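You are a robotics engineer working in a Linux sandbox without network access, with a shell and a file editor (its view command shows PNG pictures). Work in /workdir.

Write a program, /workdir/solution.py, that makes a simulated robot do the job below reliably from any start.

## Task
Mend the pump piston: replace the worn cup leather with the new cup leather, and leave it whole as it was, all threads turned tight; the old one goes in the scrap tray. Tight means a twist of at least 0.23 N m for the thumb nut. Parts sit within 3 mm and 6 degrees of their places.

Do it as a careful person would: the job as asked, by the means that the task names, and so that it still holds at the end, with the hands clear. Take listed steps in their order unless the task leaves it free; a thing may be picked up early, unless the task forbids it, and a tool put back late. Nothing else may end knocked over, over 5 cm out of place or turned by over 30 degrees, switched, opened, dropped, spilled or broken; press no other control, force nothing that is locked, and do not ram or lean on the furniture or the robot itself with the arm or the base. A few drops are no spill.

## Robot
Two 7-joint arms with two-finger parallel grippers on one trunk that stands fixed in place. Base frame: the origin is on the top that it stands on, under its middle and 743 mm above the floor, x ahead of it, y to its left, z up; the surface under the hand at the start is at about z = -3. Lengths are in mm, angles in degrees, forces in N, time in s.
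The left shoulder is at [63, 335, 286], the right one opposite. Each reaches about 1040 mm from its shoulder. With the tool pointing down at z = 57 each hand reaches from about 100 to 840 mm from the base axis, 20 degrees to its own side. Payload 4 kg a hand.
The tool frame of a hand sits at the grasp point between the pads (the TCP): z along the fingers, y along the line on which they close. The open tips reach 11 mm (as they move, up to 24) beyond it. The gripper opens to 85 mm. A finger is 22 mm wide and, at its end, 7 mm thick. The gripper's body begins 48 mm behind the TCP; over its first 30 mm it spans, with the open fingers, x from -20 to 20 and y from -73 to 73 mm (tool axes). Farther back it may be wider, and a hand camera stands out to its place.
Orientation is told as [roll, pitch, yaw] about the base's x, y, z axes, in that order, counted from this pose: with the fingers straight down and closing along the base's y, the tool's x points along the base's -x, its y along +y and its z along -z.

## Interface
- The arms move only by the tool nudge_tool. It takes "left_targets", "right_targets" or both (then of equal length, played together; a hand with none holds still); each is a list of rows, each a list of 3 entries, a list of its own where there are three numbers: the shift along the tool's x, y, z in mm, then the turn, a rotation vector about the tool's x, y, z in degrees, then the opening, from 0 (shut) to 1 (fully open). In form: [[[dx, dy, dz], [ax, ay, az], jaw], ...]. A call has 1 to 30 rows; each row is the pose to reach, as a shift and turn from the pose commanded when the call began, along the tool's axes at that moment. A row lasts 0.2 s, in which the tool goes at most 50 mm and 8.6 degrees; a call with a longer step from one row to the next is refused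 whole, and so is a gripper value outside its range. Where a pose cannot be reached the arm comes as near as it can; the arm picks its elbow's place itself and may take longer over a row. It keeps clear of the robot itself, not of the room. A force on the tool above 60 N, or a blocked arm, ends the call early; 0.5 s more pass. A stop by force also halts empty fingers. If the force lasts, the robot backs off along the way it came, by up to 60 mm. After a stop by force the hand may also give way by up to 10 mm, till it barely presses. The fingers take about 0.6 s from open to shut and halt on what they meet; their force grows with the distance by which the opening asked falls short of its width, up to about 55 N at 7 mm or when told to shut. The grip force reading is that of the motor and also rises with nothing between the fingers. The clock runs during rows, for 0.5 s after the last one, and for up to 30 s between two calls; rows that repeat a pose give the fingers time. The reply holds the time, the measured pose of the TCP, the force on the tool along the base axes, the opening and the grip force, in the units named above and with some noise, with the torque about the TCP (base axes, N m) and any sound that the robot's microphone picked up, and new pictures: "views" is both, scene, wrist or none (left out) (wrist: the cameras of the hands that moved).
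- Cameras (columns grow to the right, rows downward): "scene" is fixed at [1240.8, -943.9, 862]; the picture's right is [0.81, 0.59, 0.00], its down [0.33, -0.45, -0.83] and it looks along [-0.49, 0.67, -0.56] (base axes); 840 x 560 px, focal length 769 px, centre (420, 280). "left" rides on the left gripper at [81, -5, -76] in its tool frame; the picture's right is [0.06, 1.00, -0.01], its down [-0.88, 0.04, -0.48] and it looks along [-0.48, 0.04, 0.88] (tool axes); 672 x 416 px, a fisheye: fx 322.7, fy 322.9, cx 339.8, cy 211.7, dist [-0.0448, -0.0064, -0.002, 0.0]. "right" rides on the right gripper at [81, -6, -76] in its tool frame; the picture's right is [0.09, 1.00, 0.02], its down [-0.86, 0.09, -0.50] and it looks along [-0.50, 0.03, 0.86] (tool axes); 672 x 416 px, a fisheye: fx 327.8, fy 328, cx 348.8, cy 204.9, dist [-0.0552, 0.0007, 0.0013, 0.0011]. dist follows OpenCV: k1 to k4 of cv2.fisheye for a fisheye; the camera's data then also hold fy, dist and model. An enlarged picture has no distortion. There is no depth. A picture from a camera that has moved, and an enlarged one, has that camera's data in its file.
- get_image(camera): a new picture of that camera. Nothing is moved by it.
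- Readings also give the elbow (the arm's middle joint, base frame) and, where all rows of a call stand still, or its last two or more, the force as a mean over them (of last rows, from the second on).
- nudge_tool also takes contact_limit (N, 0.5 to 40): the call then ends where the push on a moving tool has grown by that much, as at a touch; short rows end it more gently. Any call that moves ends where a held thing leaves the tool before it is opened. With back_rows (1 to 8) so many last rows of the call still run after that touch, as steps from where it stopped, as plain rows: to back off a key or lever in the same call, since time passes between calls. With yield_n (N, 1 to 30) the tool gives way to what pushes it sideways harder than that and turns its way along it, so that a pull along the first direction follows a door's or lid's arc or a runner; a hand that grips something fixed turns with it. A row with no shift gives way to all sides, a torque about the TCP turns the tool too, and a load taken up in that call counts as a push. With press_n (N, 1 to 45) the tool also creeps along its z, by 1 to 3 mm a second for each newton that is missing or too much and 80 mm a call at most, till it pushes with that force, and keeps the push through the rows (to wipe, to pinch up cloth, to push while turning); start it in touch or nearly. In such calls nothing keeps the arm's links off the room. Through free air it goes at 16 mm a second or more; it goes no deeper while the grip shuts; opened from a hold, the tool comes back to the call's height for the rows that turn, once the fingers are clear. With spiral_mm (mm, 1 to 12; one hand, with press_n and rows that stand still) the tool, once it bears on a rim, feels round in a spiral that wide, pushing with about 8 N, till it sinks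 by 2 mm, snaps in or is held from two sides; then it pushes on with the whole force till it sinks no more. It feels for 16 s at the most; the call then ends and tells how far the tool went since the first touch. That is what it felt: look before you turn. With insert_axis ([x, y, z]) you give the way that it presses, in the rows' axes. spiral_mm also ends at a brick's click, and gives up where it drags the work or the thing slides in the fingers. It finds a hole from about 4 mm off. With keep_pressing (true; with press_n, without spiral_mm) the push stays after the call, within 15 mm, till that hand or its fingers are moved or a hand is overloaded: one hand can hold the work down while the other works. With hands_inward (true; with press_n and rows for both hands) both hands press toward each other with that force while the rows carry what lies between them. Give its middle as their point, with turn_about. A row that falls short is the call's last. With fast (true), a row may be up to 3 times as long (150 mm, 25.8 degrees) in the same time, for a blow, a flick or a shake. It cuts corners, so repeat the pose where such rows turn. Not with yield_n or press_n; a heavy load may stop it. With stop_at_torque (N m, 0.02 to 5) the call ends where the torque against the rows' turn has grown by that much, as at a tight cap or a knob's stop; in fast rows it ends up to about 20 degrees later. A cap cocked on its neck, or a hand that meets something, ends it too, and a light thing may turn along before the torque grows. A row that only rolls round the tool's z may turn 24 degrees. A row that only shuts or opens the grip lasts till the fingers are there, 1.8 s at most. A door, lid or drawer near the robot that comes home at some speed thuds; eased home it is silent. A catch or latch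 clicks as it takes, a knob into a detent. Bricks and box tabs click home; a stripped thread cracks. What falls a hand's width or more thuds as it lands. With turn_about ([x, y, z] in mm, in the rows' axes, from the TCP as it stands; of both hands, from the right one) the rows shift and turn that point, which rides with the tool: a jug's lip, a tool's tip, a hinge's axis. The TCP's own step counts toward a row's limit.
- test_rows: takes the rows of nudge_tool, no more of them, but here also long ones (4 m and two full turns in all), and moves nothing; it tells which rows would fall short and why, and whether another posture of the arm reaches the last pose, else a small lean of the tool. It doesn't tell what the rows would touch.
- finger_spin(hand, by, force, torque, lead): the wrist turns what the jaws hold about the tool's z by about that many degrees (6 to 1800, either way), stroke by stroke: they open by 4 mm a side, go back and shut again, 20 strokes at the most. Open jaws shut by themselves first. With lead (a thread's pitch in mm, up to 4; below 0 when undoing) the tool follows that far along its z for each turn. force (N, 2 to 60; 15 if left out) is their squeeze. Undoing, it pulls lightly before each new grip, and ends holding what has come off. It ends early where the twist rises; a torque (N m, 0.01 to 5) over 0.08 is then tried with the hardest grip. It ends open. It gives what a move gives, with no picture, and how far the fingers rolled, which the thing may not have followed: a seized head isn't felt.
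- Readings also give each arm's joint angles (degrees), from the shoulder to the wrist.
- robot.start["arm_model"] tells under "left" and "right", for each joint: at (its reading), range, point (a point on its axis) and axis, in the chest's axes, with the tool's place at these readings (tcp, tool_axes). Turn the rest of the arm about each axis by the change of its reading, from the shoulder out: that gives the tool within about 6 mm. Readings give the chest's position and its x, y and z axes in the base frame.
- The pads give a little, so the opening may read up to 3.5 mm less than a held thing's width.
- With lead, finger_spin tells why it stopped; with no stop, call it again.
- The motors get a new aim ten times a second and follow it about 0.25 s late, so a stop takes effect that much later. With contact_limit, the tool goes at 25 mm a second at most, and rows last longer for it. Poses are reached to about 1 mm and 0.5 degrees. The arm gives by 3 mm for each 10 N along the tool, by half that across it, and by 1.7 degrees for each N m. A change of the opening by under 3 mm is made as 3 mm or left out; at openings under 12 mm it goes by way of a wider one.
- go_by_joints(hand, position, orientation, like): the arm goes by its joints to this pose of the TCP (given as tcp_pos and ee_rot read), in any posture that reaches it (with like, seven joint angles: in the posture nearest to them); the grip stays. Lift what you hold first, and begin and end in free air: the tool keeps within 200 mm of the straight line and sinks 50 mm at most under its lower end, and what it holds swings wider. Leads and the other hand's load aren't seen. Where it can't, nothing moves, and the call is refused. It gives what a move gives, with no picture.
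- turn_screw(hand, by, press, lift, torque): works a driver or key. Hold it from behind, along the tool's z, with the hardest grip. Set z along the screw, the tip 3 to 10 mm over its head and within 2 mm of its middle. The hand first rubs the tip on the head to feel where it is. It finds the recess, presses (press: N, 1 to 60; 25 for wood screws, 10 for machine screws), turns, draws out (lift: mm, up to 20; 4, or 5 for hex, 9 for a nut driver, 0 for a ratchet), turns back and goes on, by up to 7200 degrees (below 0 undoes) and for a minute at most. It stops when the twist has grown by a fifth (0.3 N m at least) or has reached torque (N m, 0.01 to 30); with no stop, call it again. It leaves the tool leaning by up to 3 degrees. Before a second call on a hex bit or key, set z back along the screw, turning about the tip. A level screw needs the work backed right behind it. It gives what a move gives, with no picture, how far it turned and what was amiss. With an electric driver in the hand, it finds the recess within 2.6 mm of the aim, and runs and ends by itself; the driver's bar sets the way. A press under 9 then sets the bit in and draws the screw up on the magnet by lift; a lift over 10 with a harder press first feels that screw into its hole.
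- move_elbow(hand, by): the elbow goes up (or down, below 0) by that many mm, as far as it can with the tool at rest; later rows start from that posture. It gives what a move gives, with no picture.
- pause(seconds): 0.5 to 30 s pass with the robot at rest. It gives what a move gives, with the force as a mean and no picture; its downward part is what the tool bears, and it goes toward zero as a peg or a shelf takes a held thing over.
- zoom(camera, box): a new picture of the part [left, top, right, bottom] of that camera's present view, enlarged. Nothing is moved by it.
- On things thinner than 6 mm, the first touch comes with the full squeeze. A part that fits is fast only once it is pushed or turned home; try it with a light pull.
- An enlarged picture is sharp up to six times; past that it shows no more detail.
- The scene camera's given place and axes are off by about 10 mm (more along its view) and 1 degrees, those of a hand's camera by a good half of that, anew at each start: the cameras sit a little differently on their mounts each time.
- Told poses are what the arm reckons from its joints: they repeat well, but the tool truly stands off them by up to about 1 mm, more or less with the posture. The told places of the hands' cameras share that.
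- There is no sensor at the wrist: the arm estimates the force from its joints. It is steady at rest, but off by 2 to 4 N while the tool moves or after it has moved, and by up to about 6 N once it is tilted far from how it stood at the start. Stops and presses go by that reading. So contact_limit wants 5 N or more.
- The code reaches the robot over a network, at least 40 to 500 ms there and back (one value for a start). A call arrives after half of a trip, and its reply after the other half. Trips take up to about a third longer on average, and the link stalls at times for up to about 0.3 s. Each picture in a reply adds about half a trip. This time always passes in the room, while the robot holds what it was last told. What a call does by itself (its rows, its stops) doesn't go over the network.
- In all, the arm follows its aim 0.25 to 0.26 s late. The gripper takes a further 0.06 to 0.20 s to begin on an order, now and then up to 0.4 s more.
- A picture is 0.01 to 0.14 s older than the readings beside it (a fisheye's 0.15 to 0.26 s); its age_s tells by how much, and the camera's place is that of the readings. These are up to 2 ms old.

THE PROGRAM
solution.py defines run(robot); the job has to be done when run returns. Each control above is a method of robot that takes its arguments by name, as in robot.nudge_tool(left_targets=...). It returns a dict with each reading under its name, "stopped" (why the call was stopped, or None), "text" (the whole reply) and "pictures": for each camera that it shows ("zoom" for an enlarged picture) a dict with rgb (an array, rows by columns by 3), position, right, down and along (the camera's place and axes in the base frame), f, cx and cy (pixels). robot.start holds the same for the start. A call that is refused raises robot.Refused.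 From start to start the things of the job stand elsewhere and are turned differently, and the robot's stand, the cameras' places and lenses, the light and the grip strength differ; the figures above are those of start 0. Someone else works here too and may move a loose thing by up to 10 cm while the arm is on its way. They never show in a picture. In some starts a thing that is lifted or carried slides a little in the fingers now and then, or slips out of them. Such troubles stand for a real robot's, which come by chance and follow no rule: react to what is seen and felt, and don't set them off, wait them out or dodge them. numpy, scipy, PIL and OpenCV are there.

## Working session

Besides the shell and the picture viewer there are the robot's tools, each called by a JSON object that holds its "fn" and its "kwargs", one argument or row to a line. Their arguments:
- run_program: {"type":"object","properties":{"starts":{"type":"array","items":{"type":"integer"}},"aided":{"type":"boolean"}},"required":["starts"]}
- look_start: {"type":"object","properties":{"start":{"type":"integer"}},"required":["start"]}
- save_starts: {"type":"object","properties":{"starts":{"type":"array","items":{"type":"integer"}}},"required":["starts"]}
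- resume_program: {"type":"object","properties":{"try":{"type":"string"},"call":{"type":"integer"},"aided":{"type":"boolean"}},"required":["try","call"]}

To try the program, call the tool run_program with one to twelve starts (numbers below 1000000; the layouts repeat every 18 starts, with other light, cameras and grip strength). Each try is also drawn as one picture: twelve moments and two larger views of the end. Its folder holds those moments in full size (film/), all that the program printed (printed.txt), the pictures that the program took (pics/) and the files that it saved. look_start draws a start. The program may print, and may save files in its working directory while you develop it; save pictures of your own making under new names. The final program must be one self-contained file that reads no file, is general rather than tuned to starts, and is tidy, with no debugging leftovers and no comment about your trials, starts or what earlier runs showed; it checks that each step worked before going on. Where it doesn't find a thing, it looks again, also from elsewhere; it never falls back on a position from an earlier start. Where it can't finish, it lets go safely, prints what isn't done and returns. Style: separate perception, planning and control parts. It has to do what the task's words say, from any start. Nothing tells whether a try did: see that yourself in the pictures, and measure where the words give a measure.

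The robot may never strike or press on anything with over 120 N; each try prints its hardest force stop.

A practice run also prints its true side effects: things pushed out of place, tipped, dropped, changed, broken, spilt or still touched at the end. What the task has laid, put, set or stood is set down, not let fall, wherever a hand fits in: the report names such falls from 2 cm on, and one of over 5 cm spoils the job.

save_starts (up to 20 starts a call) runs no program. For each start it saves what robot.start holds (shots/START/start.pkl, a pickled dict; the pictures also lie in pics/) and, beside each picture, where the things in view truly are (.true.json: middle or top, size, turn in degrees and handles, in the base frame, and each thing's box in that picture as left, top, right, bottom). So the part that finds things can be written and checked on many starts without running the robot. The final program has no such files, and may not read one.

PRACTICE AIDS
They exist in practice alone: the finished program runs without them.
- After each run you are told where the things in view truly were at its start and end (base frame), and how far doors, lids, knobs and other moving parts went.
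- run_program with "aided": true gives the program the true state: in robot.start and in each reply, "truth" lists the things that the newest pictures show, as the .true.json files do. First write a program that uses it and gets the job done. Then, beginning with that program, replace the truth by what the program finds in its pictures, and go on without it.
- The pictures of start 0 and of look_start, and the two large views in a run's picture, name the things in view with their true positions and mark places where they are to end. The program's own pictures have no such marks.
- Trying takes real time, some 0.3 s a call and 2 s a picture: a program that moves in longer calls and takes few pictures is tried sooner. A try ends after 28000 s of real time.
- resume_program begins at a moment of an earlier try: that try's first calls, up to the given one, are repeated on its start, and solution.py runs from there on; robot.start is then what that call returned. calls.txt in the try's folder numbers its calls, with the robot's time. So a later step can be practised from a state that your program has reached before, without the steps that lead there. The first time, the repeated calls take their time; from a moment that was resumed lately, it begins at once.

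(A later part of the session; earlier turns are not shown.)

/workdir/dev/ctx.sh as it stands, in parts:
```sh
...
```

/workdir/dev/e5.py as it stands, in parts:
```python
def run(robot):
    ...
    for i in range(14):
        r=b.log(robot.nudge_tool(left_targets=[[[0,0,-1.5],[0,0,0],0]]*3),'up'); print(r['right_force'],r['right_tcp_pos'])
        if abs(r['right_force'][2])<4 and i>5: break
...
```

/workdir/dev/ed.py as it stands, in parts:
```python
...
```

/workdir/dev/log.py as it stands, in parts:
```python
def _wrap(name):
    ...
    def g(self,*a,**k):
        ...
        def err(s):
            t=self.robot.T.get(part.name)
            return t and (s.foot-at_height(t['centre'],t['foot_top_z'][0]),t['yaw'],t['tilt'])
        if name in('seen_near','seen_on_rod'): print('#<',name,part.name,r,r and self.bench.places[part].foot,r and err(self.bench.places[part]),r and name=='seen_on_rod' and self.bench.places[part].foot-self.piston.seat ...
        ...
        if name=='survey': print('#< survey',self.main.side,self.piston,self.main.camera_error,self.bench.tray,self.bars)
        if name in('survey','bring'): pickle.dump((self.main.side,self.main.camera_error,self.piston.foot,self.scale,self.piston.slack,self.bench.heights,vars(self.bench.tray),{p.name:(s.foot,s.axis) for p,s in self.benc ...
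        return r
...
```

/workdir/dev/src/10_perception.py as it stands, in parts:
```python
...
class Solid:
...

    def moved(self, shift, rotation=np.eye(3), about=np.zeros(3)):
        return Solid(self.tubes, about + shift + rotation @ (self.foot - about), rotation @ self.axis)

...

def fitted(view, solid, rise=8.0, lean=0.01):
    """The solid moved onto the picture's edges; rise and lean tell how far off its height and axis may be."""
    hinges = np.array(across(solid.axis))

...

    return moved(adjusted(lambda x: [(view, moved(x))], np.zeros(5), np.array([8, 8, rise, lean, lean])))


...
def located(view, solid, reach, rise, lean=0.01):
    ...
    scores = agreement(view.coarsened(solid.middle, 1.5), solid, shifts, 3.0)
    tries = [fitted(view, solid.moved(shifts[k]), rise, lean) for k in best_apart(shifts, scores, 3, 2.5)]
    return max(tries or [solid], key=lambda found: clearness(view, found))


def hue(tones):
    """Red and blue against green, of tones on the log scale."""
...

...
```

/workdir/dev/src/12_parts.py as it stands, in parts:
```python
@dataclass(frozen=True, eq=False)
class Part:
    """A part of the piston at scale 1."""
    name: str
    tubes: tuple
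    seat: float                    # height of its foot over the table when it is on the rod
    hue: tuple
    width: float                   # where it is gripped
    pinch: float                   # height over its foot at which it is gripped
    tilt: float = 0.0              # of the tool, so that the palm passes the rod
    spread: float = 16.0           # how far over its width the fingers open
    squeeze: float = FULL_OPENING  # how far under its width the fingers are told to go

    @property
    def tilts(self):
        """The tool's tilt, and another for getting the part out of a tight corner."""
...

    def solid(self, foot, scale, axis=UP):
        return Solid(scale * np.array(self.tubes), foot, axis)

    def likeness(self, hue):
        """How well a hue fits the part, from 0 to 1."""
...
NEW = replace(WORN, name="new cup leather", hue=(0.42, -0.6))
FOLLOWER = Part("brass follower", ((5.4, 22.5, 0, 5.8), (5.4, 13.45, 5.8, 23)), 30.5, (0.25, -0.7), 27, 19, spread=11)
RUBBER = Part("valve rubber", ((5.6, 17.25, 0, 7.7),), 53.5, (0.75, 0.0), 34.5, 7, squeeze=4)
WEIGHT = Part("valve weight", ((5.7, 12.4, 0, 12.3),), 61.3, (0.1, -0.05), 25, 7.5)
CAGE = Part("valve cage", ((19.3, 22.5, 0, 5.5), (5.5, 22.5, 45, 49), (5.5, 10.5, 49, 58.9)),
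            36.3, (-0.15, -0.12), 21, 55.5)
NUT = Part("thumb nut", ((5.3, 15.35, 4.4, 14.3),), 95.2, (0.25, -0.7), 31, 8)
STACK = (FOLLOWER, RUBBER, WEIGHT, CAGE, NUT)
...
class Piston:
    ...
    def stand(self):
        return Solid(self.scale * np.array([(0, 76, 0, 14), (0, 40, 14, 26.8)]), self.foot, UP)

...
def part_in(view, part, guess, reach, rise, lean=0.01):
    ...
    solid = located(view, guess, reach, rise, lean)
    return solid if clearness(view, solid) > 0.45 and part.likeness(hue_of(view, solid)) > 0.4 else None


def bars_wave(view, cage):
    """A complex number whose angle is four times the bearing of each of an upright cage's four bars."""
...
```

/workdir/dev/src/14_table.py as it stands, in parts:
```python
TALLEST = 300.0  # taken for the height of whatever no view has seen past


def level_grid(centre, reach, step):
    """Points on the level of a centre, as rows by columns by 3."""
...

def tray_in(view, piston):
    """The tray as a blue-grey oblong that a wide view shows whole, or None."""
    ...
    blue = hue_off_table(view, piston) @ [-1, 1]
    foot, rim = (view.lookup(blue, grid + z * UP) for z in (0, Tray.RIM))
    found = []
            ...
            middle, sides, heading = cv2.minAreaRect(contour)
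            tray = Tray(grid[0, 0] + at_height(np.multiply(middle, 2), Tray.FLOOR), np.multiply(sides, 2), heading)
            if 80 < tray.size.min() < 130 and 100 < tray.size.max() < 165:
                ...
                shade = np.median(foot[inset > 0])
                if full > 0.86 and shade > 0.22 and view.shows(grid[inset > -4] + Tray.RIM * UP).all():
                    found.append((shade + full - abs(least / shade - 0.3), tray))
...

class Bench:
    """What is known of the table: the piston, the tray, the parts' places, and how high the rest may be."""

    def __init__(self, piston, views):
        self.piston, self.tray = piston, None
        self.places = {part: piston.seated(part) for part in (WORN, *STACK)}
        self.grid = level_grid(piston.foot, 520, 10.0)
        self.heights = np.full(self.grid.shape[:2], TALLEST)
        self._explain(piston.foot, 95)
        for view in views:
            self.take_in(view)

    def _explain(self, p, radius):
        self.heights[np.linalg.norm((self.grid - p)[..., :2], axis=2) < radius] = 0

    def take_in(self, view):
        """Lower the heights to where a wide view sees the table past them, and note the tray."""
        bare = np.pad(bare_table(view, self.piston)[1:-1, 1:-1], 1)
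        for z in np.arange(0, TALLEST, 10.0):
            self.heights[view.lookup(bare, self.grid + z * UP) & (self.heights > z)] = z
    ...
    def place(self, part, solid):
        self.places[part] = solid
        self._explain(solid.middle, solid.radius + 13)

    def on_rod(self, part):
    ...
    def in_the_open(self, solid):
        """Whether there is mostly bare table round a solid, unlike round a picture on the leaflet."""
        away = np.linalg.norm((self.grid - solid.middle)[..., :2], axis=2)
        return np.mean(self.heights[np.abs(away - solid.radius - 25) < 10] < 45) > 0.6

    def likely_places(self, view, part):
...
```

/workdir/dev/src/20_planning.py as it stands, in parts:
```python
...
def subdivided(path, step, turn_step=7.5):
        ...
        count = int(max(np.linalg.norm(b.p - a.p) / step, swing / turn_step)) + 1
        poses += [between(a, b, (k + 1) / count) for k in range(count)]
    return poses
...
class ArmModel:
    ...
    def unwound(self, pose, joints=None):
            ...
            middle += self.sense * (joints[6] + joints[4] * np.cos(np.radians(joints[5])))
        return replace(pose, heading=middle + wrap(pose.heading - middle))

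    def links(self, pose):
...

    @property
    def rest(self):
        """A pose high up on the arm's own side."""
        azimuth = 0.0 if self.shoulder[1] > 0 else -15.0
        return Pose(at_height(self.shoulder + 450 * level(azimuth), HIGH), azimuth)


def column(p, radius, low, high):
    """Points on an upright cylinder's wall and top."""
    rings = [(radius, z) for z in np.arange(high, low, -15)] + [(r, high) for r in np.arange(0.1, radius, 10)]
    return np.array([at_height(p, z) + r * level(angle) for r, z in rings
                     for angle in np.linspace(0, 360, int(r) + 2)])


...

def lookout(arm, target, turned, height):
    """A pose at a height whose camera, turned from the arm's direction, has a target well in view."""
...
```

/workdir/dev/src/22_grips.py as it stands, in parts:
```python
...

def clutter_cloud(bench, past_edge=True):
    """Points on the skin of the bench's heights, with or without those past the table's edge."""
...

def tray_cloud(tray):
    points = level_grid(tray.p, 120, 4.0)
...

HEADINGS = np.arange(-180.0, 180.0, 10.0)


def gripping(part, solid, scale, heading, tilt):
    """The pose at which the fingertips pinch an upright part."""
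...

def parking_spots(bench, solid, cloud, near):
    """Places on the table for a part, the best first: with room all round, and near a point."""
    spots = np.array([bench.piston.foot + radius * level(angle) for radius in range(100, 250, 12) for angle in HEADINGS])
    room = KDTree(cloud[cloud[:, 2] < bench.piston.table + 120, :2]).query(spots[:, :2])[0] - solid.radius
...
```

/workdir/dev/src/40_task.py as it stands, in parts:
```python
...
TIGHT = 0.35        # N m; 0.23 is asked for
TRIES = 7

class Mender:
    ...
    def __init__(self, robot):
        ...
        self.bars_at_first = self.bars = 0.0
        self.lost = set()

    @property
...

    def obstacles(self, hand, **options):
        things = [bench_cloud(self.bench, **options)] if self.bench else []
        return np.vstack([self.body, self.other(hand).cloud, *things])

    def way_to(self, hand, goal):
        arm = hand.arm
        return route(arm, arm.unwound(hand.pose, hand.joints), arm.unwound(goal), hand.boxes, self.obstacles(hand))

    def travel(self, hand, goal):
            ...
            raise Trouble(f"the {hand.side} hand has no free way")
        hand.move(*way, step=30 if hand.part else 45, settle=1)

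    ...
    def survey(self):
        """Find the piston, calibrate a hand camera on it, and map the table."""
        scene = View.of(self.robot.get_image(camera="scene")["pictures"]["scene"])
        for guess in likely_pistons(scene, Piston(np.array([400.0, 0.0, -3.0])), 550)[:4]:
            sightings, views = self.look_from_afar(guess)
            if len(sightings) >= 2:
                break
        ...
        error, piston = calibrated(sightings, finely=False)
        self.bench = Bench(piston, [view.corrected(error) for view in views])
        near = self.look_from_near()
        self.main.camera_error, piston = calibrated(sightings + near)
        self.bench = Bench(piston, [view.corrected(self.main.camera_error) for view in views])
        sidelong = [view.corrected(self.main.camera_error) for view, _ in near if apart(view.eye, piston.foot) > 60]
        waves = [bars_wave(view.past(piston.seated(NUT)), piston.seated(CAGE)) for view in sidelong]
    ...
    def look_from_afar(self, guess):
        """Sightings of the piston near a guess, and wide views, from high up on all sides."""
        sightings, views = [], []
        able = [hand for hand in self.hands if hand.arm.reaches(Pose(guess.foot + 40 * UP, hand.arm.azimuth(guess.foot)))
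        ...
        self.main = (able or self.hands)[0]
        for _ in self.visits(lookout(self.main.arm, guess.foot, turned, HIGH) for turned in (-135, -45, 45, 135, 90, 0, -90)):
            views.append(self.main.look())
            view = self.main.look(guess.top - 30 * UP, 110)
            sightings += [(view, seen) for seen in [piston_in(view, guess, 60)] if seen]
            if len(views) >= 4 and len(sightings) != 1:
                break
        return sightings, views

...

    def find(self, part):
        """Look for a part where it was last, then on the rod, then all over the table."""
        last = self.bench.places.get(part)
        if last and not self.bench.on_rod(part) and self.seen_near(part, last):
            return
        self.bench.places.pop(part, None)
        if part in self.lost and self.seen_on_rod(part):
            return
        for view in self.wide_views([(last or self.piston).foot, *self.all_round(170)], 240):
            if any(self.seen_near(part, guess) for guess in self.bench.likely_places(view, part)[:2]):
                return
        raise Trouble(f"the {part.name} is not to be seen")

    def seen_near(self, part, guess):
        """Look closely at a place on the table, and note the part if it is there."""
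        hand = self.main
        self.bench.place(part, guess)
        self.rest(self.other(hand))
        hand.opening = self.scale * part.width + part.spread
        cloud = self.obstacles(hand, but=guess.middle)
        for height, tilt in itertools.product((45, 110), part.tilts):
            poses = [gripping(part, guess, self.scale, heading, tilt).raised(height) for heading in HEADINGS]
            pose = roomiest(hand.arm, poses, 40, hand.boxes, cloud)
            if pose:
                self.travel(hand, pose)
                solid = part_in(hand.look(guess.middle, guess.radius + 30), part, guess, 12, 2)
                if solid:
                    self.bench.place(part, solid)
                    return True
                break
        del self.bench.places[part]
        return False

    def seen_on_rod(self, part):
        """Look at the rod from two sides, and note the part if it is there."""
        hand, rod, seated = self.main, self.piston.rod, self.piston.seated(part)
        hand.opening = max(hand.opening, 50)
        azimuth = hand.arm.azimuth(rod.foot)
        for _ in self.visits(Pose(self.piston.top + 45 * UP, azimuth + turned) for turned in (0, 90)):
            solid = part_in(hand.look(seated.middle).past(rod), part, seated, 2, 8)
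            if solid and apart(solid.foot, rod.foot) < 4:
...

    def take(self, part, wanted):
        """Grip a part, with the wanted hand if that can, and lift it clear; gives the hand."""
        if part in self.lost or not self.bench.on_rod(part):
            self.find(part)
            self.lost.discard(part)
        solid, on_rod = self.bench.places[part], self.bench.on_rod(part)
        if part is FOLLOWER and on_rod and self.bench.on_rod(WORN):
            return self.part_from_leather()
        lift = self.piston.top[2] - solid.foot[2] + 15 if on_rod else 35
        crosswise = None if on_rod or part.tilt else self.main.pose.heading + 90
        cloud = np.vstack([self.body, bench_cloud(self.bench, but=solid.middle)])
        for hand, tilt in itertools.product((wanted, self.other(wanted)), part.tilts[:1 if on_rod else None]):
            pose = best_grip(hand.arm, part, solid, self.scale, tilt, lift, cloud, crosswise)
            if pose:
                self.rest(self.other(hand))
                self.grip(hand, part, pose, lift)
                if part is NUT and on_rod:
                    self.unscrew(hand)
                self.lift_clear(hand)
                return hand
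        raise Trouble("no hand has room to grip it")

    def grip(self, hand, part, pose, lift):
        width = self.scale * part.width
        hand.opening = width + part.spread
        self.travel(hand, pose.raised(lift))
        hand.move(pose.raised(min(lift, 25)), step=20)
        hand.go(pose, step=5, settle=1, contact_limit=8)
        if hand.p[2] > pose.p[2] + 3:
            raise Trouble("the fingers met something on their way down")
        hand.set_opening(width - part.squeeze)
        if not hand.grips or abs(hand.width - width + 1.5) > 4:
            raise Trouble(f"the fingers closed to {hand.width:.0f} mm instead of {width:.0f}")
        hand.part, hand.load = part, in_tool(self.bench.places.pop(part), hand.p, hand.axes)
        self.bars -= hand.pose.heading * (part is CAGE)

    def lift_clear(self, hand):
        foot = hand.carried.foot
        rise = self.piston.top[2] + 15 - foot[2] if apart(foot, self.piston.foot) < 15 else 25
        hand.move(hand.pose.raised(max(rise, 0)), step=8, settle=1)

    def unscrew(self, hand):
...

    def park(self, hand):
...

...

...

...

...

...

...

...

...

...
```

```bash
cd /workdir && cat > /tmp/a.py <<'E'
exec(open('/workdir/dev/off.py').read())
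m=load('021_start2'); ims=[]
for i,x in enumerate(m):
    if x['tag'].startswith('seen_near valve weight'): ims.append(cv2.imread(x['file']))
    if x['tag'].startswith('seen_near thumb nut') and 'thumb nut' in x['T'] and x['T']['thumb nut']['tilt']>10 and len(ims)<5: ims.append(cv2.imread(x['file'])); print(i,x['T']['thumb nut'])
ims+=[cv2.imread(x['file']) for x in load('021_start7') if x['tag'].startswith('seen_near valve weight')]
ims=[i[150:-150,150:-150] for i in ims]
mont(ims,6,230)
E
python /tmp/a.py; dev/ctx.sh 021_start7 'out of reach' 3 3
```

```text
49 {'name': 'thumb nut', 'centre': [550.0, -237.0, 11.0], 'size': [33.0, 33.0, 15.0], 'yaw': 67.0, 'tilt': 90, 'foot_top_z': [-12.0, 34.0]}
50 {'name': 'thumb nut', 'centre': [550.0, -237.0, 11.0], 'size': [33.0, 33.0, 15.0], 'yaw': 67.0, 'tilt': 90, 'foot_top_z': [-12.0, 34.0]}
53 {'name': 'thumb nut', 'centre': [550.0, -237.0, 11.0], 'size': [33.0, 33.0, 15.0], 'yaw': 67.0, 'tilt': 90, 'foot_top_z': [-12.0, 34.0]}
10- 38.6 36 r [525.8,35.3,369.1] [0.0,-0.1,-103.0] F [-1.06,1.17,0.15] w 85.2 0.1 j [34,45,-17,30,13,107,35]  
11- 44.6 41 r [469.9,10.5,368.9] [0.0,0.0,-12.9] F [-1.41,1.81,-0.2] w 85.2 0.1 j [23,36,-38,51,22,99,114]  
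12-#> look_from_near  call 18 cpu 10
13:  move_e 49.2 48 r [469.8,10.5,369.2] [0.0,0.0,-12.9] F [-2.1,0.4,0.1] w 85.2 0.0 j [38,32,-3,52,1,96,127]  ['right hand out of reach,approached as far as the arm can: row 1']
14- 53.6 50 r [593.7,-42.2,147.3] [-0.1,0.2,-41.3] F [-1.3,0.12,-0.14] w 85.2 0.0 j [29,48,3,63,-2,70,112]  
15- 58.3 54 r [599.7,-59.9,140.5] [0.0,39.6,-71.3] F [-1.62,0.9,1.56] w 85.2 0.1 j [3,54,-9,67,-34,71,114]  
16- 63.5 59 r [593.6,-41.7,147.5] [0.2,0.1,-151.4] F [-0.32,0.77,0.71] w 85.2 0.0 j [42,50,30,64,-24,72,15]  
17:  move_e 65.2 61 r [593.8,-41.8,147.7] [0.2,0.1,-151.4] F [-0.8,1.2,0.1] w 85.2 0.0 j [39,49,23,63,-18,71,12]  ['right hand out of reach,approached as far as the arm can: row 1']
18- 70.3 64 r [593.4,-41.1,147.5] [0.0,-0.2,108.2] F [-1.58,0.86,0.73] w 85.2 0.0 j [48,53,44,64,-35,76,-79]  
19-#> find_tray  call 28 cpu 15
20:  move_e 75.1 71 r [593.7,-41.4,147.5] [0.0,-0.2,108.2] F [-0.8,2.3,0.2] w 85.2 0.1 j [38,49,21,63,-17,71,-90]  ['right hand out of reach,approached as far as the arm can: row 1']
21- 80.9 74 r [632.5,-78.7,329.7] [0.0,-0.3,-156.5] F [-0.38,0.52,0.62] w 85.2 0.1 j [25,50,6,24,-5,106,1]  
22- 86.2 78 r [655.8,-131.0,329.7] [0.1,-0.1,113.8] F [-0.89,1.18,0.03] w 85.2 0.0 j [22,51,17,23,-14,107,-81]  
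23-#> find new cup leather call 33 cpu 16
```

View /tmp/m.png

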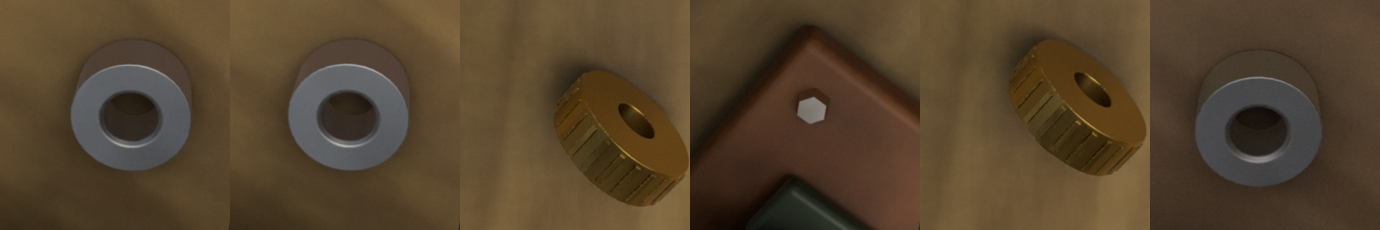

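```bash
cd /workdir && grep -n -m1 -B4 'no free way' runs/021_start13/printed.txt | cut -c1-150; cat > /tmp/a.py <<'E'
exec(open('/workdir/dev/off.py').read())
_r=route
def route(arm,start,goal,boxes,cloud,margin=22.):
    w=_r(arm,start,goal,boxes,cloud)
    if w is None and goal.tilt>5 and arm.shoulder[1]<0:
        print(start,goal,gap(start,boxes,cloud),gap(goal,boxes,cloud))
        for z in (0,60,120,200,300): print(z,arm.posture(goal.raised(z)),gap(goal.raised(z),boxes,cloud))
        for p in arm.arc(start,replace(goal,p=at_height(goal.p,370)))[::3]: print(p.p,arm.posture(p),round(gap(p,boxes,cloud)))
        raise End()
    return w
M=replay('021_start13')
E
python /tmp/a.py
```

```text
213-#< seen_near worn cup leather True [266.9  39.8  -0.2] (array([ 0.9,  0.8, -0.2]), -60.0, 0) False
214-  nudge_ 480.1 472 l [509.9, 330.0, 369.3] [0.0, -0.1, 179.9] F [-1.18, 0.88, 0.09] T -0.17 w 76.3 0.0 j [26, 21, 41, 73, -14, 91, 13]  
215-  nudge_ 480.9 472 l [509.9, 329.9, 369.4] [0.0, -0.1, 179.9] F [-1.3, 0.9, -0.4] T -0.18 w 76.3 0.0 j [26, 21, 41, 73, -14, 91, 13]  
216-#> grip worn cup leather call 199 cpu 21
217:#! worn cup leather: the right hand has no free way
Pose(p=array([ 495.1, -446.3,  370.5]), heading=np.float64(-14.800349065495968), tilt=-0.20000030461533197) Pose(p=array([263.17,  44.24,  58.33]), heading=np.float64(-50.0), tilt=40) 56.721874379751775 19.381547111415806
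0 [  81.88   52.77    0.     88.41   30.44   70.86 -150.39] 19.381547111415806
60 [  81.88   46.73    0.     87.38   29.42   77.   -146.72] 1.352662416161138
120 [  81.88   41.44    0.     84.78   28.77   83.88 -142.84] -9.186450072083574
200 [  81.88   35.86    0.     78.84   28.67   93.99 -137.31] -18.406175807494094
300 [  81.88   31.75    0.     67.06   30.19  107.85 -129.38] -20.241261871409513
[ 495.1 -446.3  370.5] [-14.94  18.98   0.    71.69   0.    89.52   0.14] 57
[ 505.63 -365.39  370.43] [ -3.5   14.5    0.    78.16   1.48  82.27 -16.23] 56
[ 501.35 -284.51  370.36] [ 10.15  11.14   0.    83.29   6.25  76.75 -35.51] 55
[ 482.62 -206.33  370.3 ] [ 25.59   9.84   0.    86.17  13.7   74.86 -57.32] 54
[ 450.26 -133.39  370.23] [ 41.47  11.26   0.    86.19  21.51  77.73 -79.2 ] 54
[405.56 -68.02 370.16] [ 56.17  15.34   0.    83.1   27.22  84.75 -98.28] 60
[350.17 -12.27 370.09] [  68.69   21.48    0.     77.08   30.08   94.43 -113.4 ] 38
[286.08  32.18 370.02] [  78.92   28.88    0.     68.6    30.69  105.61 -125.04] -13
```

```bash
cd /workdir && python - <<'E'
exec(open('dev/ed.py').read())
# --- perception core
sub('10_perception.py',
('''    def moved(self, shift''','''    @property
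    def lean(self):
        return angle_between(self.axis, UP)

    @property
    def lowest(self):
        return self.foot[2] + (self.tubes[:, 2:] * self.axis[2] - self.tubes[:, [1]] * np.hypot(*self.axis[:2])).min()

    def resting(self, p):
        """The solid with its middle over a point and its lowest point at that height."""
        return self.moved(p - at_height(self.middle, self.lowest))

    def moved(self, shift'''),
('''def fitted(view, solid, rise=8.0, lean=0.01):
    """The solid moved onto the picture's edges;''','''def fitted(views, solid, rise=8.0, lean=0.01):
    """The solid moved onto the pictures' edges;'''),
("return moved(adjusted(lambda x: [(view, moved(x))], np.zeros(5), np.array([8, 8, rise, lean, lean])))",
 "return moved(adjusted(lambda x: [(view, moved(x)) for view in views], np.zeros(5), np.array([8, 8, rise, lean, lean])))"),
("tries = [fitted(view, ","tries = [fitted([view], "),
('''def hue(tones):''','''def lying(views, solid, spots, reach):
    """The solid in the pose, of all that rest within reach of some spots, that pictures show best."""
    axes = [np.cos(lean) * UP + np.sin(lean) * level(heading) for lean in np.linspace(0, np.pi, 11)
            for heading in np.linspace(0, 360, int(24 * np.sin(lean)) + 1, endpoint=False)]
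    shifts = np.array(list(itertools.product(span(reach, 1.5), span(reach, 1.5), [0])))
    coarse, guesses = [view.coarsened(spots[0], 1.0) for view in views], []
    for axis, spot in itertools.product(axes, spots):
        guess = replace(solid, axis=axis).resting(spot)
        scores = sum(agreement(view, guess, shifts, 4.0) for view in coarse)
        guesses.append((scores.max(), guess.moved(shifts[scores.argmax()])))
    tries = [fitted(views, guess, 4, 10) for _, guess in sorted(guesses, key=lambda one: -one[0])[:10]]
    return max(tries, key=lambda found: sum(clearness(view, found) for view in views))


def hue(tones):'''))
sub('12_parts.py',
('''    squeeze: float = FULL_OPENING  # how far under its width the fingers are told to go
''','''    squeeze: float = FULL_OPENING  # how far under its width the fingers are told to go
    side: float = 90.0             # the lean of its axis when it lies on its side
    either_way: bool = False       # whether its two faces are alike
'''),
("27, 19, spread=11)","27, 19,\n                spread=11, side=118)"),
("squeeze=4)","squeeze=4, either_way=True)"),("25, 7.5)","25, 7.5, either_way=True)"),
("((5.3, 15.35, 4.4, 14.3),)","((5.3, 15.35, 4.4, 14.3), (5.3, 9.5, 0, 4.4))"),
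('''    def likeness(''','''    def shows_as(self, view, solid):
        return clearness(view, solid) > 0.45 and self.likeness(hue_of(view, solid)) > 0.4

    def likeness('''),
("return solid if clearness(view, solid) > 0.45 and part.likeness(hue_of(view, solid)) > 0.4 else None","return solid if part.shows_as(view, solid) else None"))
cut('12_parts.py','    @property\n    def tilts','    def solid(','')
sub('12_parts.py',("[(0, 76, 0, 14), (0, 40, 14, 26.8)]","[(0, 36, 0, 26.8)]"))
cut('14_table.py','@dataclass(frozen=True, eq=False)\nclass Tray','def tray_in','''@dataclass(frozen=True, eq=False)
class Oblong:
    """A plate or tray: the middle of its floor, its sides, the first side's bearing, and its rim over the floor."""
    p: np.ndarray
    size: np.ndarray
    heading: float
    rim: float = 0.0

    def inset(self, points):
        """How far inside the outline the points lie."""
        local = (points - self.p) @ np.column_stack([level(self.heading), level(self.heading + 90)])
        return (self.size / 2 - np.abs(local)).min(-1)


''')
sub('14_table.py',("TALLEST = 300.0  # taken for the height of whatever no view has seen past\n","TALLEST = 300.0  # taken for the height of whatever no view has seen past\nTRAY_FLOOR, TRAY_RIM = 4.0, 26.0\nPLATE = np.array([130.0, 80.0, 10.0])  # under the piston, at scale 1\n"),
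("(0, Tray.RIM)","(0, TRAY_RIM)"),("+ Tray.RIM * UP","+ TRAY_RIM * UP"),
("tray = Tray(grid[0, 0] + at_height(np.multiply(middle, 2), Tray.FLOOR), np.multiply(sides, 2), heading)","tray = Oblong(grid[0, 0] + at_height(np.multiply(middle, 2), TRAY_FLOOR), np.multiply(sides, 2),\n                          heading, TRAY_RIM - TRAY_FLOOR)"))
cut('14_table.py','class Bench','    def take_in','''class Bench:
    """What is known of the table: the piston, the tray, the parts' places, and how high the rest may be."""

    def __init__(self, piston, views):
        self.piston, self.tray = piston, None
        self.places = {part: piston.seated(part) for part in (WORN, *STACK)}
        self.grid = level_grid(piston.foot, 520, 10.0)
        self.heights = np.full(self.grid.shape[:2], TALLEST)
        for view in views:
            self.take_in(view)
        size = piston.scale * PLATE
        plates = [Oblong(piston.foot + size * UP, size[:2], heading) for heading in range(0, 180, 2)]
        self.plate = max(plates, key=lambda plate: np.mean(self.heights[plate.inset(self.grid) > -4] > 0))
        self.heights[self.plate.inset(self.grid) > -30] = 0

    def away_from(self, p):
        return np.linalg.norm((self.grid - p)[..., :2], axis=2)

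''')
sub('14_table.py',("        self._explain(solid.middle, solid.radius + 13)\n","        self.heights[self.away_from(solid.middle) < solid.radius + 13 + solid.height / 2 * (solid.lean > 30)] = 0\n"),
("""        away = np.linalg.norm((self.grid - solid.middle)[..., :2], axis=2)
        return np.mean(self.heights[np.abs(away - solid.radius - 25) < 10] < 45) > 0.6
""",'''        return np.mean(self.heights[np.abs(self.away_from(solid.middle) - solid.radius - 25) < 10] < 45) > 0.6

    def floors(self, p, reach):
        """The point at each height at which something within reach of it may rest."""
        raised = [at_height(p, floor.p[2]) for floor in (self.plate, self.tray) if floor.inset(p) > -reach]
        return [at_height(p, self.piston.table), *raised]

    def changed_spots(self, before, now, part):
        """Where a part may have come to lie between two wide views from one place, the likeliest first."""
        grid = level_grid(self.piston.foot + 10 * UP, 450, 3.0)
        points = grid.reshape(-1, 3)
        change = now.lookup(now.tones, grid) - before.lookup(before.tones, grid)
        change -= ndimage.median_filter(change, (25, 25, 1))
        change = ndimage.gaussian_filter(ndimage.grey_opening(np.linalg.norm(change, axis=2), 3).clip(0, 0.5), 3)
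        known = [self.piston.outside(), self.piston.rod, *self.places.values()]
        grown = [replace(solid, tubes=np.array([(0, solid.radius + 4, 0, solid.height + 4)])) for solid in known]
        scores = change.ravel() * before.shows(points) * now.past(*grown).shows(points)
        found = []
        for k in best_apart(points, scores, 10, 45):
            patch = points[np.linalg.norm(points - points[k], axis=1) < 14]
            if self.in_the_open(part.solid(points[k], 1.0)):
                found.append((scores[k] * part.likeness(np.median(hue(now.lookup(now.tones, patch)), axis=0)), points[k]))
        return [spot for score, spot in sorted(found, key=lambda one: -one[0]) if score > 0.06]
'''))
# --- planning
cut('20_planning.py','def route(','def lookout','''def ways(arm, start, goal, sloping):
    """Ways up, over and down to a goal, the more direct first; sloping ones keep as low as they can."""
    lower, upper = sorted((start, goal), key=lambda end: end.p[2])
    low, high = min(lower.p[2], HIGH), min(upper.p[2], HIGH)
    for z in [*np.arange(high, HIGH + 25, 25), *np.arange(high - 40, low, -40)]:
        tops = [replace(end, p=at_height(end.p, z)) for end in (start, goal)]
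        over = arm.arc(*tops)
        for level_part in (55, 95) if sloping and z == high else ():
            yield [pose.raised(-np.clip(2 * (apart(pose.p, upper.p) - level_part), 0, z - low)) for pose in over]
        yield over
        if max(abs(start.tilt), abs(goal.tilt)) > 5:
            upright = arm.arc(*(replace(top, tilt=0) for top in tops))
            yield [tops[0], *upright, tops[1]]
            yield upright


def route(arm, start, goal, boxes, cloud, sloping=False, margin=20.0):
    """The first way to a goal that keeps a margin, or else the clearest; None if all are blocked."""
    wanted = min(margin, *(room - 0.25 * abs(room) for room in (gap(start, boxes, cloud), gap(goal, boxes, cloud))))
    clearest, best = min(wanted, 0), None
    for way in ways(arm, start, goal, sloping):
        way = [arm.drawn_in(pose) if pose.p[2] > min(start.p[2], goal.p[2]) + 30 else pose
               for pose in subdivided([start, *way, goal], 30.0, 15.0)]
        room = min(gap(pose, boxes, cloud, margin) for pose in way) if arm.follows(way) else -np.inf
        if room > clearest:
            clearest, best = room, [start, *way, goal]
        if room >= wanted:
            break
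    return best


''')
sub('20_planning.py',("poses += [between(a, b, (k + 1) / count) for k in range(count)]","poses += [between(a, b, (k + 1) / count) for k in range(count)]"))
cut('22_grips.py','def tray_cloud','HEADINGS =','''def oblong_cloud(oblong):
    """Points on a plate's top or a tray's rim."""
    points = level_grid(oblong.p, 120, 4.0)
    inset = oblong.inset(points)
    return points[(inset > 0) & (inset < (6 if oblong.rim else np.inf))] + oblong.rim * UP


def bench_cloud(bench, but=np.full(3, 1e6), past_edge=True):
    """Points on all that stands on the table, but for what stands at one place."""
    solids = [bench.piston.stand, bench.piston.rod, *bench.places.values()]
    clouds = [cloud_of(solid) for solid in solids if apart(solid.middle, but) > 8]
    clouds += [oblong_cloud(floor) for floor in (bench.plate, bench.tray) if floor and floor.inset(but) < 1.5 * floor.rim]
    return np.vstack([clutter_cloud(bench, past_edge), *clouds])


''')
cut('22_grips.py','def gripping','def parking_spots','''TILTS = -42.0, 58.0  # between these the hand keeps off the table


def gripping(part, solid, scale, heading, tilt):
    """The pose at which the fingertips pinch an upright part."""
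    pose = Pose(solid.at(scale * part.pinch), heading, tilt)
    return pose.shifted(pose.axes @ [tilt / 8, 0, 5 - tip_reach(scale * part.width)])


def gripping_fallen(solid, heading, tilt):
    """The pose at which the fingertips pinch a fallen part across its widest ring."""
    _, radius, low, high = max(solid.tubes, key=lambda tube: (tube[1], tube[3]))
    pinch, aside = solid.at((low + high) / 2), tilt / 8 * (abs(solid.axis[2]) > 0.8)
    corner = 5 * np.cos(np.radians(tilt)) + (11 - abs(aside)) * abs(np.sin(np.radians(tilt)))
    pose = Pose(at_height(pinch, max(pinch[2], solid.lowest + corner + 2)), heading, tilt)
    return pose.shifted(pose.axes @ [aside, 0, 5 - tip_reach(2 * radius)])


def grip_choices(part, solid, scale):
    """Groups of poses for gripping a part, the most useful first.

    A fallen part is righted by tilting the hand about the line on which its fingers close, from
    upside down by way of its side. The last group only serves to carry a part to a better place.
    """
    if solid.lean < 1:
        return [[gripping(part, solid, scale, heading, tilt) for heading in HEADINGS]
                for tilt in (part.tilt, 40 - part.tilt)]
    swing = solid.lean - part.side * (solid.lean > part.side + 12)
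    towards = HEADINGS if solid.lean > 179 else [bearing(solid.axis)]
    ends = [(max(min(TILTS[1] - 8 - swing + spare, 0), TILTS[0]), min(max(TILTS[0] + 2 + swing - spare, 0), TILTS[1]))
            for spare in (0, 18 * (swing < 100 and solid.lean < 125))]
    groups = [[(0, ahead), (180, back)] for ahead, back in ends] + [itertools.product((0, 180), (0, -20, 25))]
    return [[gripping_fallen(solid, toward + turned, tilt) for turned, tilt in group for toward in towards]
            for group in groups]


def in_tool(solid, p, axes):
    """A gripped solid in the tool frame; the fingers centre it and turn it square."""
    load = solid.moved(-p, axes.T, p)
    square = replace(load, axis=unit(load.axis * [1, 0, 1]))
    return square.moved(load.middle * [1, 0, 1] - square.middle)


def upright_tilt(load):
    return bearing([-load.axis[2], load.axis[0]])


def resting_tilt(part, load):
    """The tilt at which to set a load down: upright if that can be, else on its side or upside down."""
    for lean, spare in ((0, 22), (part.side, 8), (-part.side, 8), (180, 22)):
        tilt = wrap(upright_tilt(load) + lean)
        if abs(np.clip(tilt, *TILTS) - tilt) <= spare:
            return float(np.clip(tilt, *TILTS))
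    return float(np.clip(upright_tilt(load), *TILTS))


def placings(load, spot, tilt, headings=HEADINGS):
    """The poses at which a load rests on a spot."""
    poses = [Pose(np.zeros(3), heading, tilt) for heading in headings]
    loads = [load.moved(pose.p, pose.axes) for pose in poses]
    return [pose.shifted(there.resting(spot).foot - there.foot) for pose, there in zip(poses, loads)]


def settled(solid):
    """A solid as it stands once it has dropped flat onto the face that it nearly lies on."""
    if abs(solid.axis[2]) < 0.9:
        return solid
    return replace(solid, axis=np.sign(solid.axis[2]) * UP).resting(at_height(solid.middle, solid.lowest))


def ranked(arm, poses, lift, boxes, cloud, liked=None):
    """The poses that the arm can come down to by a lift, by room, an easy wrist and a liked heading."""
    merits = []
    for pose in poses:
        descent = [pose.raised(share * lift) for share in (1, 0.5, 0)]
        if all(map(arm.reaches, descent)):
            room = min(gap(there, boxes, cloud, 25.0) for there in descent)
            roll, bend, spin = np.abs(arm.posture(pose)[4:])
            cost = 0.03 * (roll + spin) + 0.3 * max(0, 38 - bend) + 0.1 * max(0, spin - 120)
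            if liked is not None:
                cost += 0.12 * abs(wrap(pose.heading - liked, 180))
            if room > 2:
                merits.append((room - cost, pose))
    for _, pose in sorted(merits, key=lambda one: -one[0]):
        if route(arm, arm.rest, arm.unwound(pose.raised(lift)), boxes, cloud):
            yield pose


def roomiest(*arguments):
    return next(ranked(*arguments), None)


def grip_width(part, solid, scale):
    return scale * part.width if solid.lean < 1 else 2 * solid.radius


''')
sub('22_grips.py',("HEADINGS = np.arange(-180.0, 180.0, 10.0)\n\n\n","HEADINGS = np.arange(-180.0, 180.0, 10.0)\n"),
("def clutter_cloud",'''def resting_cloud(arm):
    return np.vstack([hand_cloud(arm.rest, FULL_OPENING), limb_cloud(arm.shoulder, *arm.links(arm.rest))])


def clutter_cloud'''),("range(100, 250, 12)","range(90, 250, 12)"))
# --- job
sub('40_task.py',
("        self.lost = set()\n","        self.first_looks = []       # lookout poses, each with the view from there before the work\n        self.mishaps = 0            # with the part in hand\n"),
('''    def obstacles(self, hand, **options):
        things = [bench_cloud(self.bench, **options)] if self.bench else []
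        return np.vstack([self.body, self.other(hand).cloud, *things])
''','''    def obstacles(self, hand, later=False, **options):
        """What a hand has to keep off: now, or later when the other hand is at rest."""
        other = self.other(hand)
        things = [bench_cloud(self.bench, **options)] if self.bench else []
        return np.vstack([self.body, resting_cloud(other.arm) if later else other.cloud, *things])
'''),
("        return route(arm, arm.unwound(hand.pose, hand.joints), arm.unwound(goal), hand.boxes, self.obstacles(hand))",
 "        return route(arm, arm.unwound(hand.pose, hand.joints), arm.unwound(goal), hand.boxes, self.obstacles(hand),\n                     sloping=hand.part is not None)"),
("hand.move(*way, step=30 if hand.part else 45, settle=1)","hand.move(*way, step=45, turn_step=8.4, settle=1)"),
("            sightings, views = self.look_from_afar(guess)\n","            sightings, looks = self.look_from_afar(guess)\n"),
("Bench(piston, [view.corrected(error) for view in views])","Bench(piston, [view.corrected(error) for _, view in looks])"),
("        self.bench = Bench(piston, [view.corrected(self.main.camera_error) for view in views])\n","        self.first_looks = [(pose, view.corrected(self.main.camera_error)) for pose, view in looks]\n        self.bench = Bench(piston, [view for _, view in self.first_looks])\n"),
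("sightings, views = [], []","sightings, looks = [], []"),
("for _ in self.visits(lookout(self.main.arm, guess.foot","for pose in self.visits(lookout(self.main.arm, guess.foot"),
("views.append(self.main.look())","looks.append((pose, self.main.look()))"),("len(views) >= 4","len(looks) >= 4"),("return sightings, views","return sightings, looks"))
cut('40_task.py','    def find(','    def seen_on_rod','''    def find(self, part):
        """Look for a part where it was last, then on the rod, then all over the table."""
        last = self.bench.places.get(part)
        if last and not self.bench.on_rod(part) and self.seen_near(part, last):
            return
        self.bench.places.pop(part, None)
        if self.mishaps and self.seen_on_rod(part):
            return
        tried = []
        for guess in self.guesses(part, changes=bool(last or self.mishaps)):
            if all(apart(guess.middle, other) > 15 for other in tried):
                tried.append(guess.middle)
                if self.seen_near(part, guess):
                    return
        raise Trouble(f"the {part.name} is not to be seen")

    def guesses(self, part, changes):
        """Look about for a part: by what has changed since the first look, then by its outline."""
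        for pose, before in self.first_looks if changes else ():
            for _ in self.visits([pose]):
                for spot in self.bench.changed_spots(before, self.main.look(), part)[:3]:
                    yield part.solid(at_height(spot, self.piston.table), self.scale)
        for view in self.wide_views([self.piston.foot, *self.all_round(170)], 240, turns=(0, -90)):
            yield from self.bench.likely_places(view, part)[:2]

    def seen_near(self, part, guess):
        """Look closely at a place on the table, and note the part if it is there, however it lies."""
        self.bench.place(part, guess)
        views = self.close_views(part, guess)
        first = next(views, None)
        solid = first and guess.lean < 1 and part_in(first, part, guess, 12, 2)
        if first and (self.mishaps or not solid or clearness(first, solid) < 0.7):
            both = [first, *views]
            solid = lying(both, guess, self.bench.floors(guess.middle, 30), 22)
            solid = levelled(part, solid) if any(part.shows_as(view, solid) for view in both) else None
        del self.bench.places[part]
        if solid:
            self.bench.place(part, solid)
            if part is CAGE and solid.lean < 1:
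                self.note_bars(first, solid)
        return bool(solid)

    def close_views(self, part, guess):
        """Enlarged pictures of a guessed place from close by, the second at right angles to the first."""
        hand, liked = self.main, None
        self.rest(self.other(hand))
        hand.opening = self.scale * part.width + part.spread
        cloud = self.obstacles(hand, but=guess.middle)
        upright = part.solid(at_height(guess.middle, guess.lowest), self.scale)
        cover = [self.piston.stand, self.piston.rod] + [solid for solid in self.bench.places.values() if solid is not guess]
        for _ in range(2):
            heights = (45 + 30 * (self.mishaps > 0), 125)
            options = ([pose.raised(height) for pose in poses]
                       for height in heights for poses in grip_choices(part, upright, self.scale))
            pose = next(filter(None, (roomiest(hand.arm, poses, 30, hand.boxes, cloud, liked) for poses in options)), None)
            if pose is None:
                return
            self.travel(hand, pose)
            liked = pose.heading + 90
            yield hand.look(guess.middle, max(guess.radius, guess.height / 2) + 30).past(*cover)

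    def note_bars(self, view, cage):
        """Correct the reckoned bearing of the cage's bars if a picture shows that it was turned."""
        seen = np.angle(bars_wave(view, cage), deg=True) / 4
        if self.mishaps or abs(wrap(seen - self.bars, 90)) > 5:
            self.bars = seen

''')
sub('12_parts.py',('def bars_wave','''def levelled(part, solid):
    """A measured solid, made exactly level if it nearly is, and face up if the part's faces are alike."""
    axis = solid.axis * (-1 if part.either_way and solid.axis[2] < 0 else 1)
    turned = replace(solid, axis=np.sign(axis[2]) * UP if abs(axis[2]) > 0.99 else axis)
    return turned.moved(solid.middle - turned.middle)


def bars_wave'''))
cut('40_task.py','    def take(','    def unscrew','''    def take(self, part, wanted):
        """Grip a part, with the wanted hand if that can, and lift it clear; gives the hand."""
        if self.mishaps or not self.bench.on_rod(part):
            self.find(part)
        solid, on_rod = self.bench.places[part], self.bench.on_rod(part)
        if part is FOLLOWER and on_rod and self.bench.on_rod(WORN):
            return self.part_from_leather()
        lift = self.piston.top[2] - solid.foot[2] + 15 if on_rod else 35
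        liked = self.main.pose.heading + 90 + 50 * self.mishaps if self.mishaps or not (on_rod or part.tilt) else None
        boxes = hand_boxes(grip_width(part, solid, self.scale) + part.spread)
        for hand in wanted, self.other(wanted):
            cloud = self.obstacles(hand, later=True, but=solid.middle)
            for poses in grip_choices(part, solid, self.scale)[:1 if on_rod else None]:
                for pose in ranked(hand.arm, poses, lift, boxes, cloud, liked):
                    self.rest(self.other(hand))
                    self.grip(hand, part, pose, lift)
                    if part is NUT and on_rod:
                        self.unscrew(hand)
                    self.lift_clear(hand)
                    return hand
        raise Trouble("no hand has room to grip it")

    def grip(self, hand, part, pose, lift):
        width = grip_width(part, self.bench.places[part], self.scale)
        hand.opening = width + part.spread
        self.travel(hand, pose.raised(lift))
        hand.move(pose.raised(25), step=20)
        hand.go(pose, step=5, settle=1, contact_limit=8)
        if hand.p[2] > pose.p[2] + 3:
            raise Trouble("the fingers met something on their way down")
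        hand.set_opening(width - part.squeeze)
        if not hand.grips or abs(hand.width - width + 1.5) > 4:
            raise Trouble(f"the fingers closed to {hand.width:.0f} mm instead of {width:.0f}")
        hand.part, hand.load = part, in_tool(self.bench.places.pop(part), hand.p, hand.axes)
        self.bars -= hand.pose.heading * (part is CAGE)

    def lift_clear(self, hand):
        foot = hand.carried.foot
        rise = self.piston.top[2] + 15 - foot[2] if apart(foot, self.piston.foot) < 15 else 25
        hand.move(hand.pose.raised(max(rise, 0)), step=8, settle=1)

''')
cut('40_task.py','    def park(','    def in_tray','''    def park(self, hand):
        """Set the held part down on a free spot, upright if it can be, so that it is easy to take again."""
        part, load, taker = hand.part, hand.load, self.hand_for(hand.part)
        cloud, later = self.obstacles(hand), self.obstacles(taker, later=True)
        for spot in parking_spots(self.bench, load, cloud, hand.p):
            if self.parting and self.parting.room(cloud_of(part.solid(spot, self.scale))) < 20:
                continue
            poses = placings(load, spot, resting_tilt(part, load))
            for pose in ranked(hand.arm, poses, 25, hand.boxes, cloud, hand.pose.heading):
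                solid = settled(load.moved(pose.p, pose.axes))
                boxes = hand_boxes(grip_width(part, solid, self.scale) + part.spread)
                if (roomiest(taker.arm, grip_choices(part, solid, self.scale)[0], 60, boxes, later)
                        and self.way_to(hand, pose.raised(25))):
                    self.set_down(hand, pose, 25, 14)
                    return
                if abs(solid.axis[2]) == 1:
                    break
        raise Trouble("there is no free spot on the table")

    def set_down(self, hand, pose, lift, leeway, spread=14):
        """Come down to a pose by touch and let go, unless the part lands too high."""
        self.travel(hand, pose.raised(lift))
        if not hand.go(pose.raised(6), step=5, contact_limit=8):
            hand.go(pose.raised(-7), step=2, contact_limit=6)
        hand.check_hold()
        if hand.p[2] > pose.p[2] + leeway:
            raise Trouble("something is in the way under it")
        self.release(hand, lift + 10, spread)

    def release(self, hand, lift, spread):
        part, solid = hand.part, hand.carried
        self.bars += hand.pose.heading * (part is CAGE)
        hand.set_opening(hand.width + spread)
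        hand.part = hand.load = None
        self.bench.place(part, settled(solid))
        hand.move(hand.pose.raised(lift), step=15)

    def scrap(self, hand):
        """Lay the held leather in the tray, and see that it lies there."""
        tray = self.bench.tray
        poses = placings(hand.load, tray.p, resting_tilt(WORN, hand.load))
        crosswise = tray.heading + 90 * (tray.size[0] > tray.size[1])
        self.set_down(hand, self.choose(hand, poses, 55, tray.p, crosswise), 45, 16, spread=7)
        self.find_tray(tray)
        if not self.in_tray(WORN):
            raise Trouble("it does not lie in the tray")

''')
cut('40_task.py','        pose = self.choose(hand, [placing(hand.load, seated','    def thread','''        pose = self.choose(hand, placings(hand.load, seated.foot, upright_tilt(hand.load), headings), drop + 15, seated.foot)
        self.travel(hand, pose.raised(drop + 15))
        self.check_load(hand)
        hand.home_in(pose.raised(drop + 5))
        return pose

    def check_load(self, hand):
        """See that the held part has not slid in the fingers. After mishaps, touch alone decides."""
        expected = hand.carried
        view = hand.look(expected.middle, expected.radius + 25)
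        seen = part_in(view, hand.part, expected, 5, 4)
        slid = seen is None or np.linalg.norm(np.cross(seen.foot - expected.foot, unit(expected.middle - view.eye))) > 3
        if slid and self.mishaps < 2:
            raise Trouble("it has slid in the fingers")
        return seen

''')
cut('40_task.py','    def bring(','    def free_hands','''    def bring(self, part, put):
        """Take a part and put it somewhere; after a mishap, look for it and try again."""
        self.mishaps = 0
        for _ in range(TRIES):
            try:
                if part is WORN:
                    self.find_tray(self.bench.tray)
                wanted = self.hand_for(part)
                hand = self.take(part, wanted)
                done = is_ready(part, hand.load, self.scale) and (hand is wanted or put == self.park)
                (put if done else self.park)(hand)
                self.withdraw_holder()
                if done:
                    return
            except (Trouble, self.robot.Refused) as trouble:
                print(f"{part.name}: {trouble}")
                self.mishaps += 1
                self.free_hands()
                if self.mishaps == MOST_MISHAPS:
                    break
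        raise Trouble(f"the tries with the {part.name} failed")

    def hand_for(self, part):
        """The hand that is to take a part to its final place."""
        poses = grip_choices(WORN, WORN.solid(self.bench.tray.p, self.scale), self.scale)[0]
        if part is WORN and not roomiest(self.main.arm, poses, 55, hand_boxes(70), self.body):
            return self.other(self.main)
        return self.main

''')
sub('40_task.py',("TRIES = 7","TRIES = 16          # grips for one step\nMOST_MISHAPS = 7    # in one step"))
sub('22_grips.py',('def resting_tilt','''def is_ready(part, load, scale):
    """Whether a part is held as it has to be for its final place."""
    pose = gripping(part, part.solid(np.zeros(3), scale), scale, 0, part.tilt)
    return abs(upright_tilt(load) - part.tilt) < 4 and np.linalg.norm(pose.p + pose.axes @ load.foot) < 4


def resting_tilt'''))
E
sed -i 's/lean %.0f.%angle_between(s.axis,guess.axis))/lean %.0f'"'"'%angle_between(s.axis,guess.axis))/' dev/log.py
python - <<'E'
p='/workdir/dev/log.py'; s=open(p).read()
s=s.replace("return t and (s.foot-at_height(t['centre'],t['foot_top_z'][0]),t['yaw'],t['tilt'])","return t and 'err %s yaw %s tilt %s/%.0f'%(s.middle-t['centre'],t['yaw'],t['tilt'],s.lean)")
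a=s.index("        if name in('survey','bring')"); b=s.index("        return r\n    setattr"); s=s[:a]+s[b:]
s=s.replace("def run(robot):","""_lying=lying
def lying(views,*a):
    t=time.process_time(); s=_lying(views,*a); print('#  lying',s.middle,'lean %.0f toward %.0f'%(s.lean,bearing(s.axis)),['%.2f'%clearness(v,s) for v in views],'hue %.2f %.2f'%tuple(hue_of(views[0],s)),'cpu %.0f'%(time.process_time()-t)); return s
def run(robot):""")
open(p,'w').write(s)
E
cat > dev/drop.py <<'E'


# Development harness: lets parts fall on purpose, so that the recovery can be tested.
_travel=Mender.travel; _dropped={}; _rng=[]
def _dtravel(self,hand,goal):
    if not _rng: _rng.append(np.random.default_rng(int(abs(self.robot.start['right_tcp_pos'][0])*10+self.robot.start['pictures']['scene']['f']*100)+SEED))
    g=_rng[0]; part=hand.part
    if part and part not in _dropped and len(_dropped)<DROPS and max(goal.p[2],hand.p[2])>110 and g.random()<CHANCE.get(part.name,.2):
        _dropped[part]=1; top=goal if goal.p[2]>hand.p[2] else hand.pose; low=hand.pose if top is goal else goal
        P=top.shifted(level(bearing(low.p-top.p))*g.uniform(0,110))
        _travel(self,hand,P); hand.move(replace(P.raised(8),tilt=P.tilt+g.uniform(-15,15)))
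        print('#DROP',part.name,apart(hand.p,self.piston.foot)); hand.set_opening(80); hand.go(hand.pose.raised(15)); hand.set_opening(0); hand.check_hold()
    _travel(self,hand,goal)
Mender.travel=_dtravel
SEED,DROPS,CHANCE=0,4,{'thumb nut':.4,'valve cage':.4,'brass follower':.4,'new cup leather':.7,'worn cup leather':.4}
MOST_MISHAPS=3
E
dev/mk.sh dev/log.py dev/drop.py; cat > /tmp/a.py <<'E'
exec(open('/workdir/dev/off.py').read())
s=pickle.load(open(sorted(glob.glob('/workdir/runs/021_start2/state3??.pkl'))[-1],'rb')); P=Piston(*s[2:5]); m=load('021_start2'); e=s[1]
V=[view(x).corrected(e) for x in m[1:] if x['kind']!='zoom' and 'afar' in x['tag']]; B=Bench(P,V); print(B.plate)
vs=[view(m[i]).corrected(e) for i in (49,53)]; t=time.time(); S=lying(vs,NUT.solid(P.foot,P.scale),[np.array([545,-230,P.table])],22); print(S.middle,S.lean,bearing(S.axis),[clearness(v,S) for v in vs],time.time()-t)
W=[view(x).corrected(e) for x in m if x['kind']!='zoom' and x['tag'].startswith('find ')]
for w in W[1:]:
    if np.linalg.norm(w.eye-W[0].eye)<3: t=time.time(); print(np.array(B.changed_spots(W[0],w,NUT))[:,:2].round().tolist(),time.time()-t)
    if w is W[8]: break
v=[view(x).corrected(e) for x in m if 'from_near' in x['tag']]; ims=[draw(x,S) for x in vs]
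for x in v[1:3]:
    im=draw(x)
    c=oblong_cloud(B.plate)
    for q in x.project(c[B.plate.inset(c)<1.5]): cv2.circle(im,tuple(np.int32(q)),3,(255,255,0),-1)
    ims.append(im)
mont(ims,4,330)
E
python /tmp/a.py
```

```text
Oblong(p=array([556.58, -72.26,   5.91]), size=array([137.06,  84.35]), heading=8, rim=0.0)
[ 549.91 -237.29   10.98] 89.44152357771306 -23.293344587084142 [0.7872410372260702, 0.7763289497549426] 2.2416367530822754
[[536.0, -213.0], [491.0, -258.0], [356.0, 3.0], [473.0, -153.0], [986.0, -279.0]] 2.2596919536590576
[[536.0, -213.0], [704.0, -183.0], [491.0, -258.0], [350.0, -0.0], [233.0, 84.0], [419.0, -186.0], [476.0, -153.0], [389.0, -30.0], [716.0, -237.0]] 2.172706127166748
[[551.0, -228.0], [485.0, -261.0], [356.0, 3.0], [473.0, -153.0], [326.0, -33.0], [986.0, -285.0], [995.0, -216.0]] 2.0956485271453857
```

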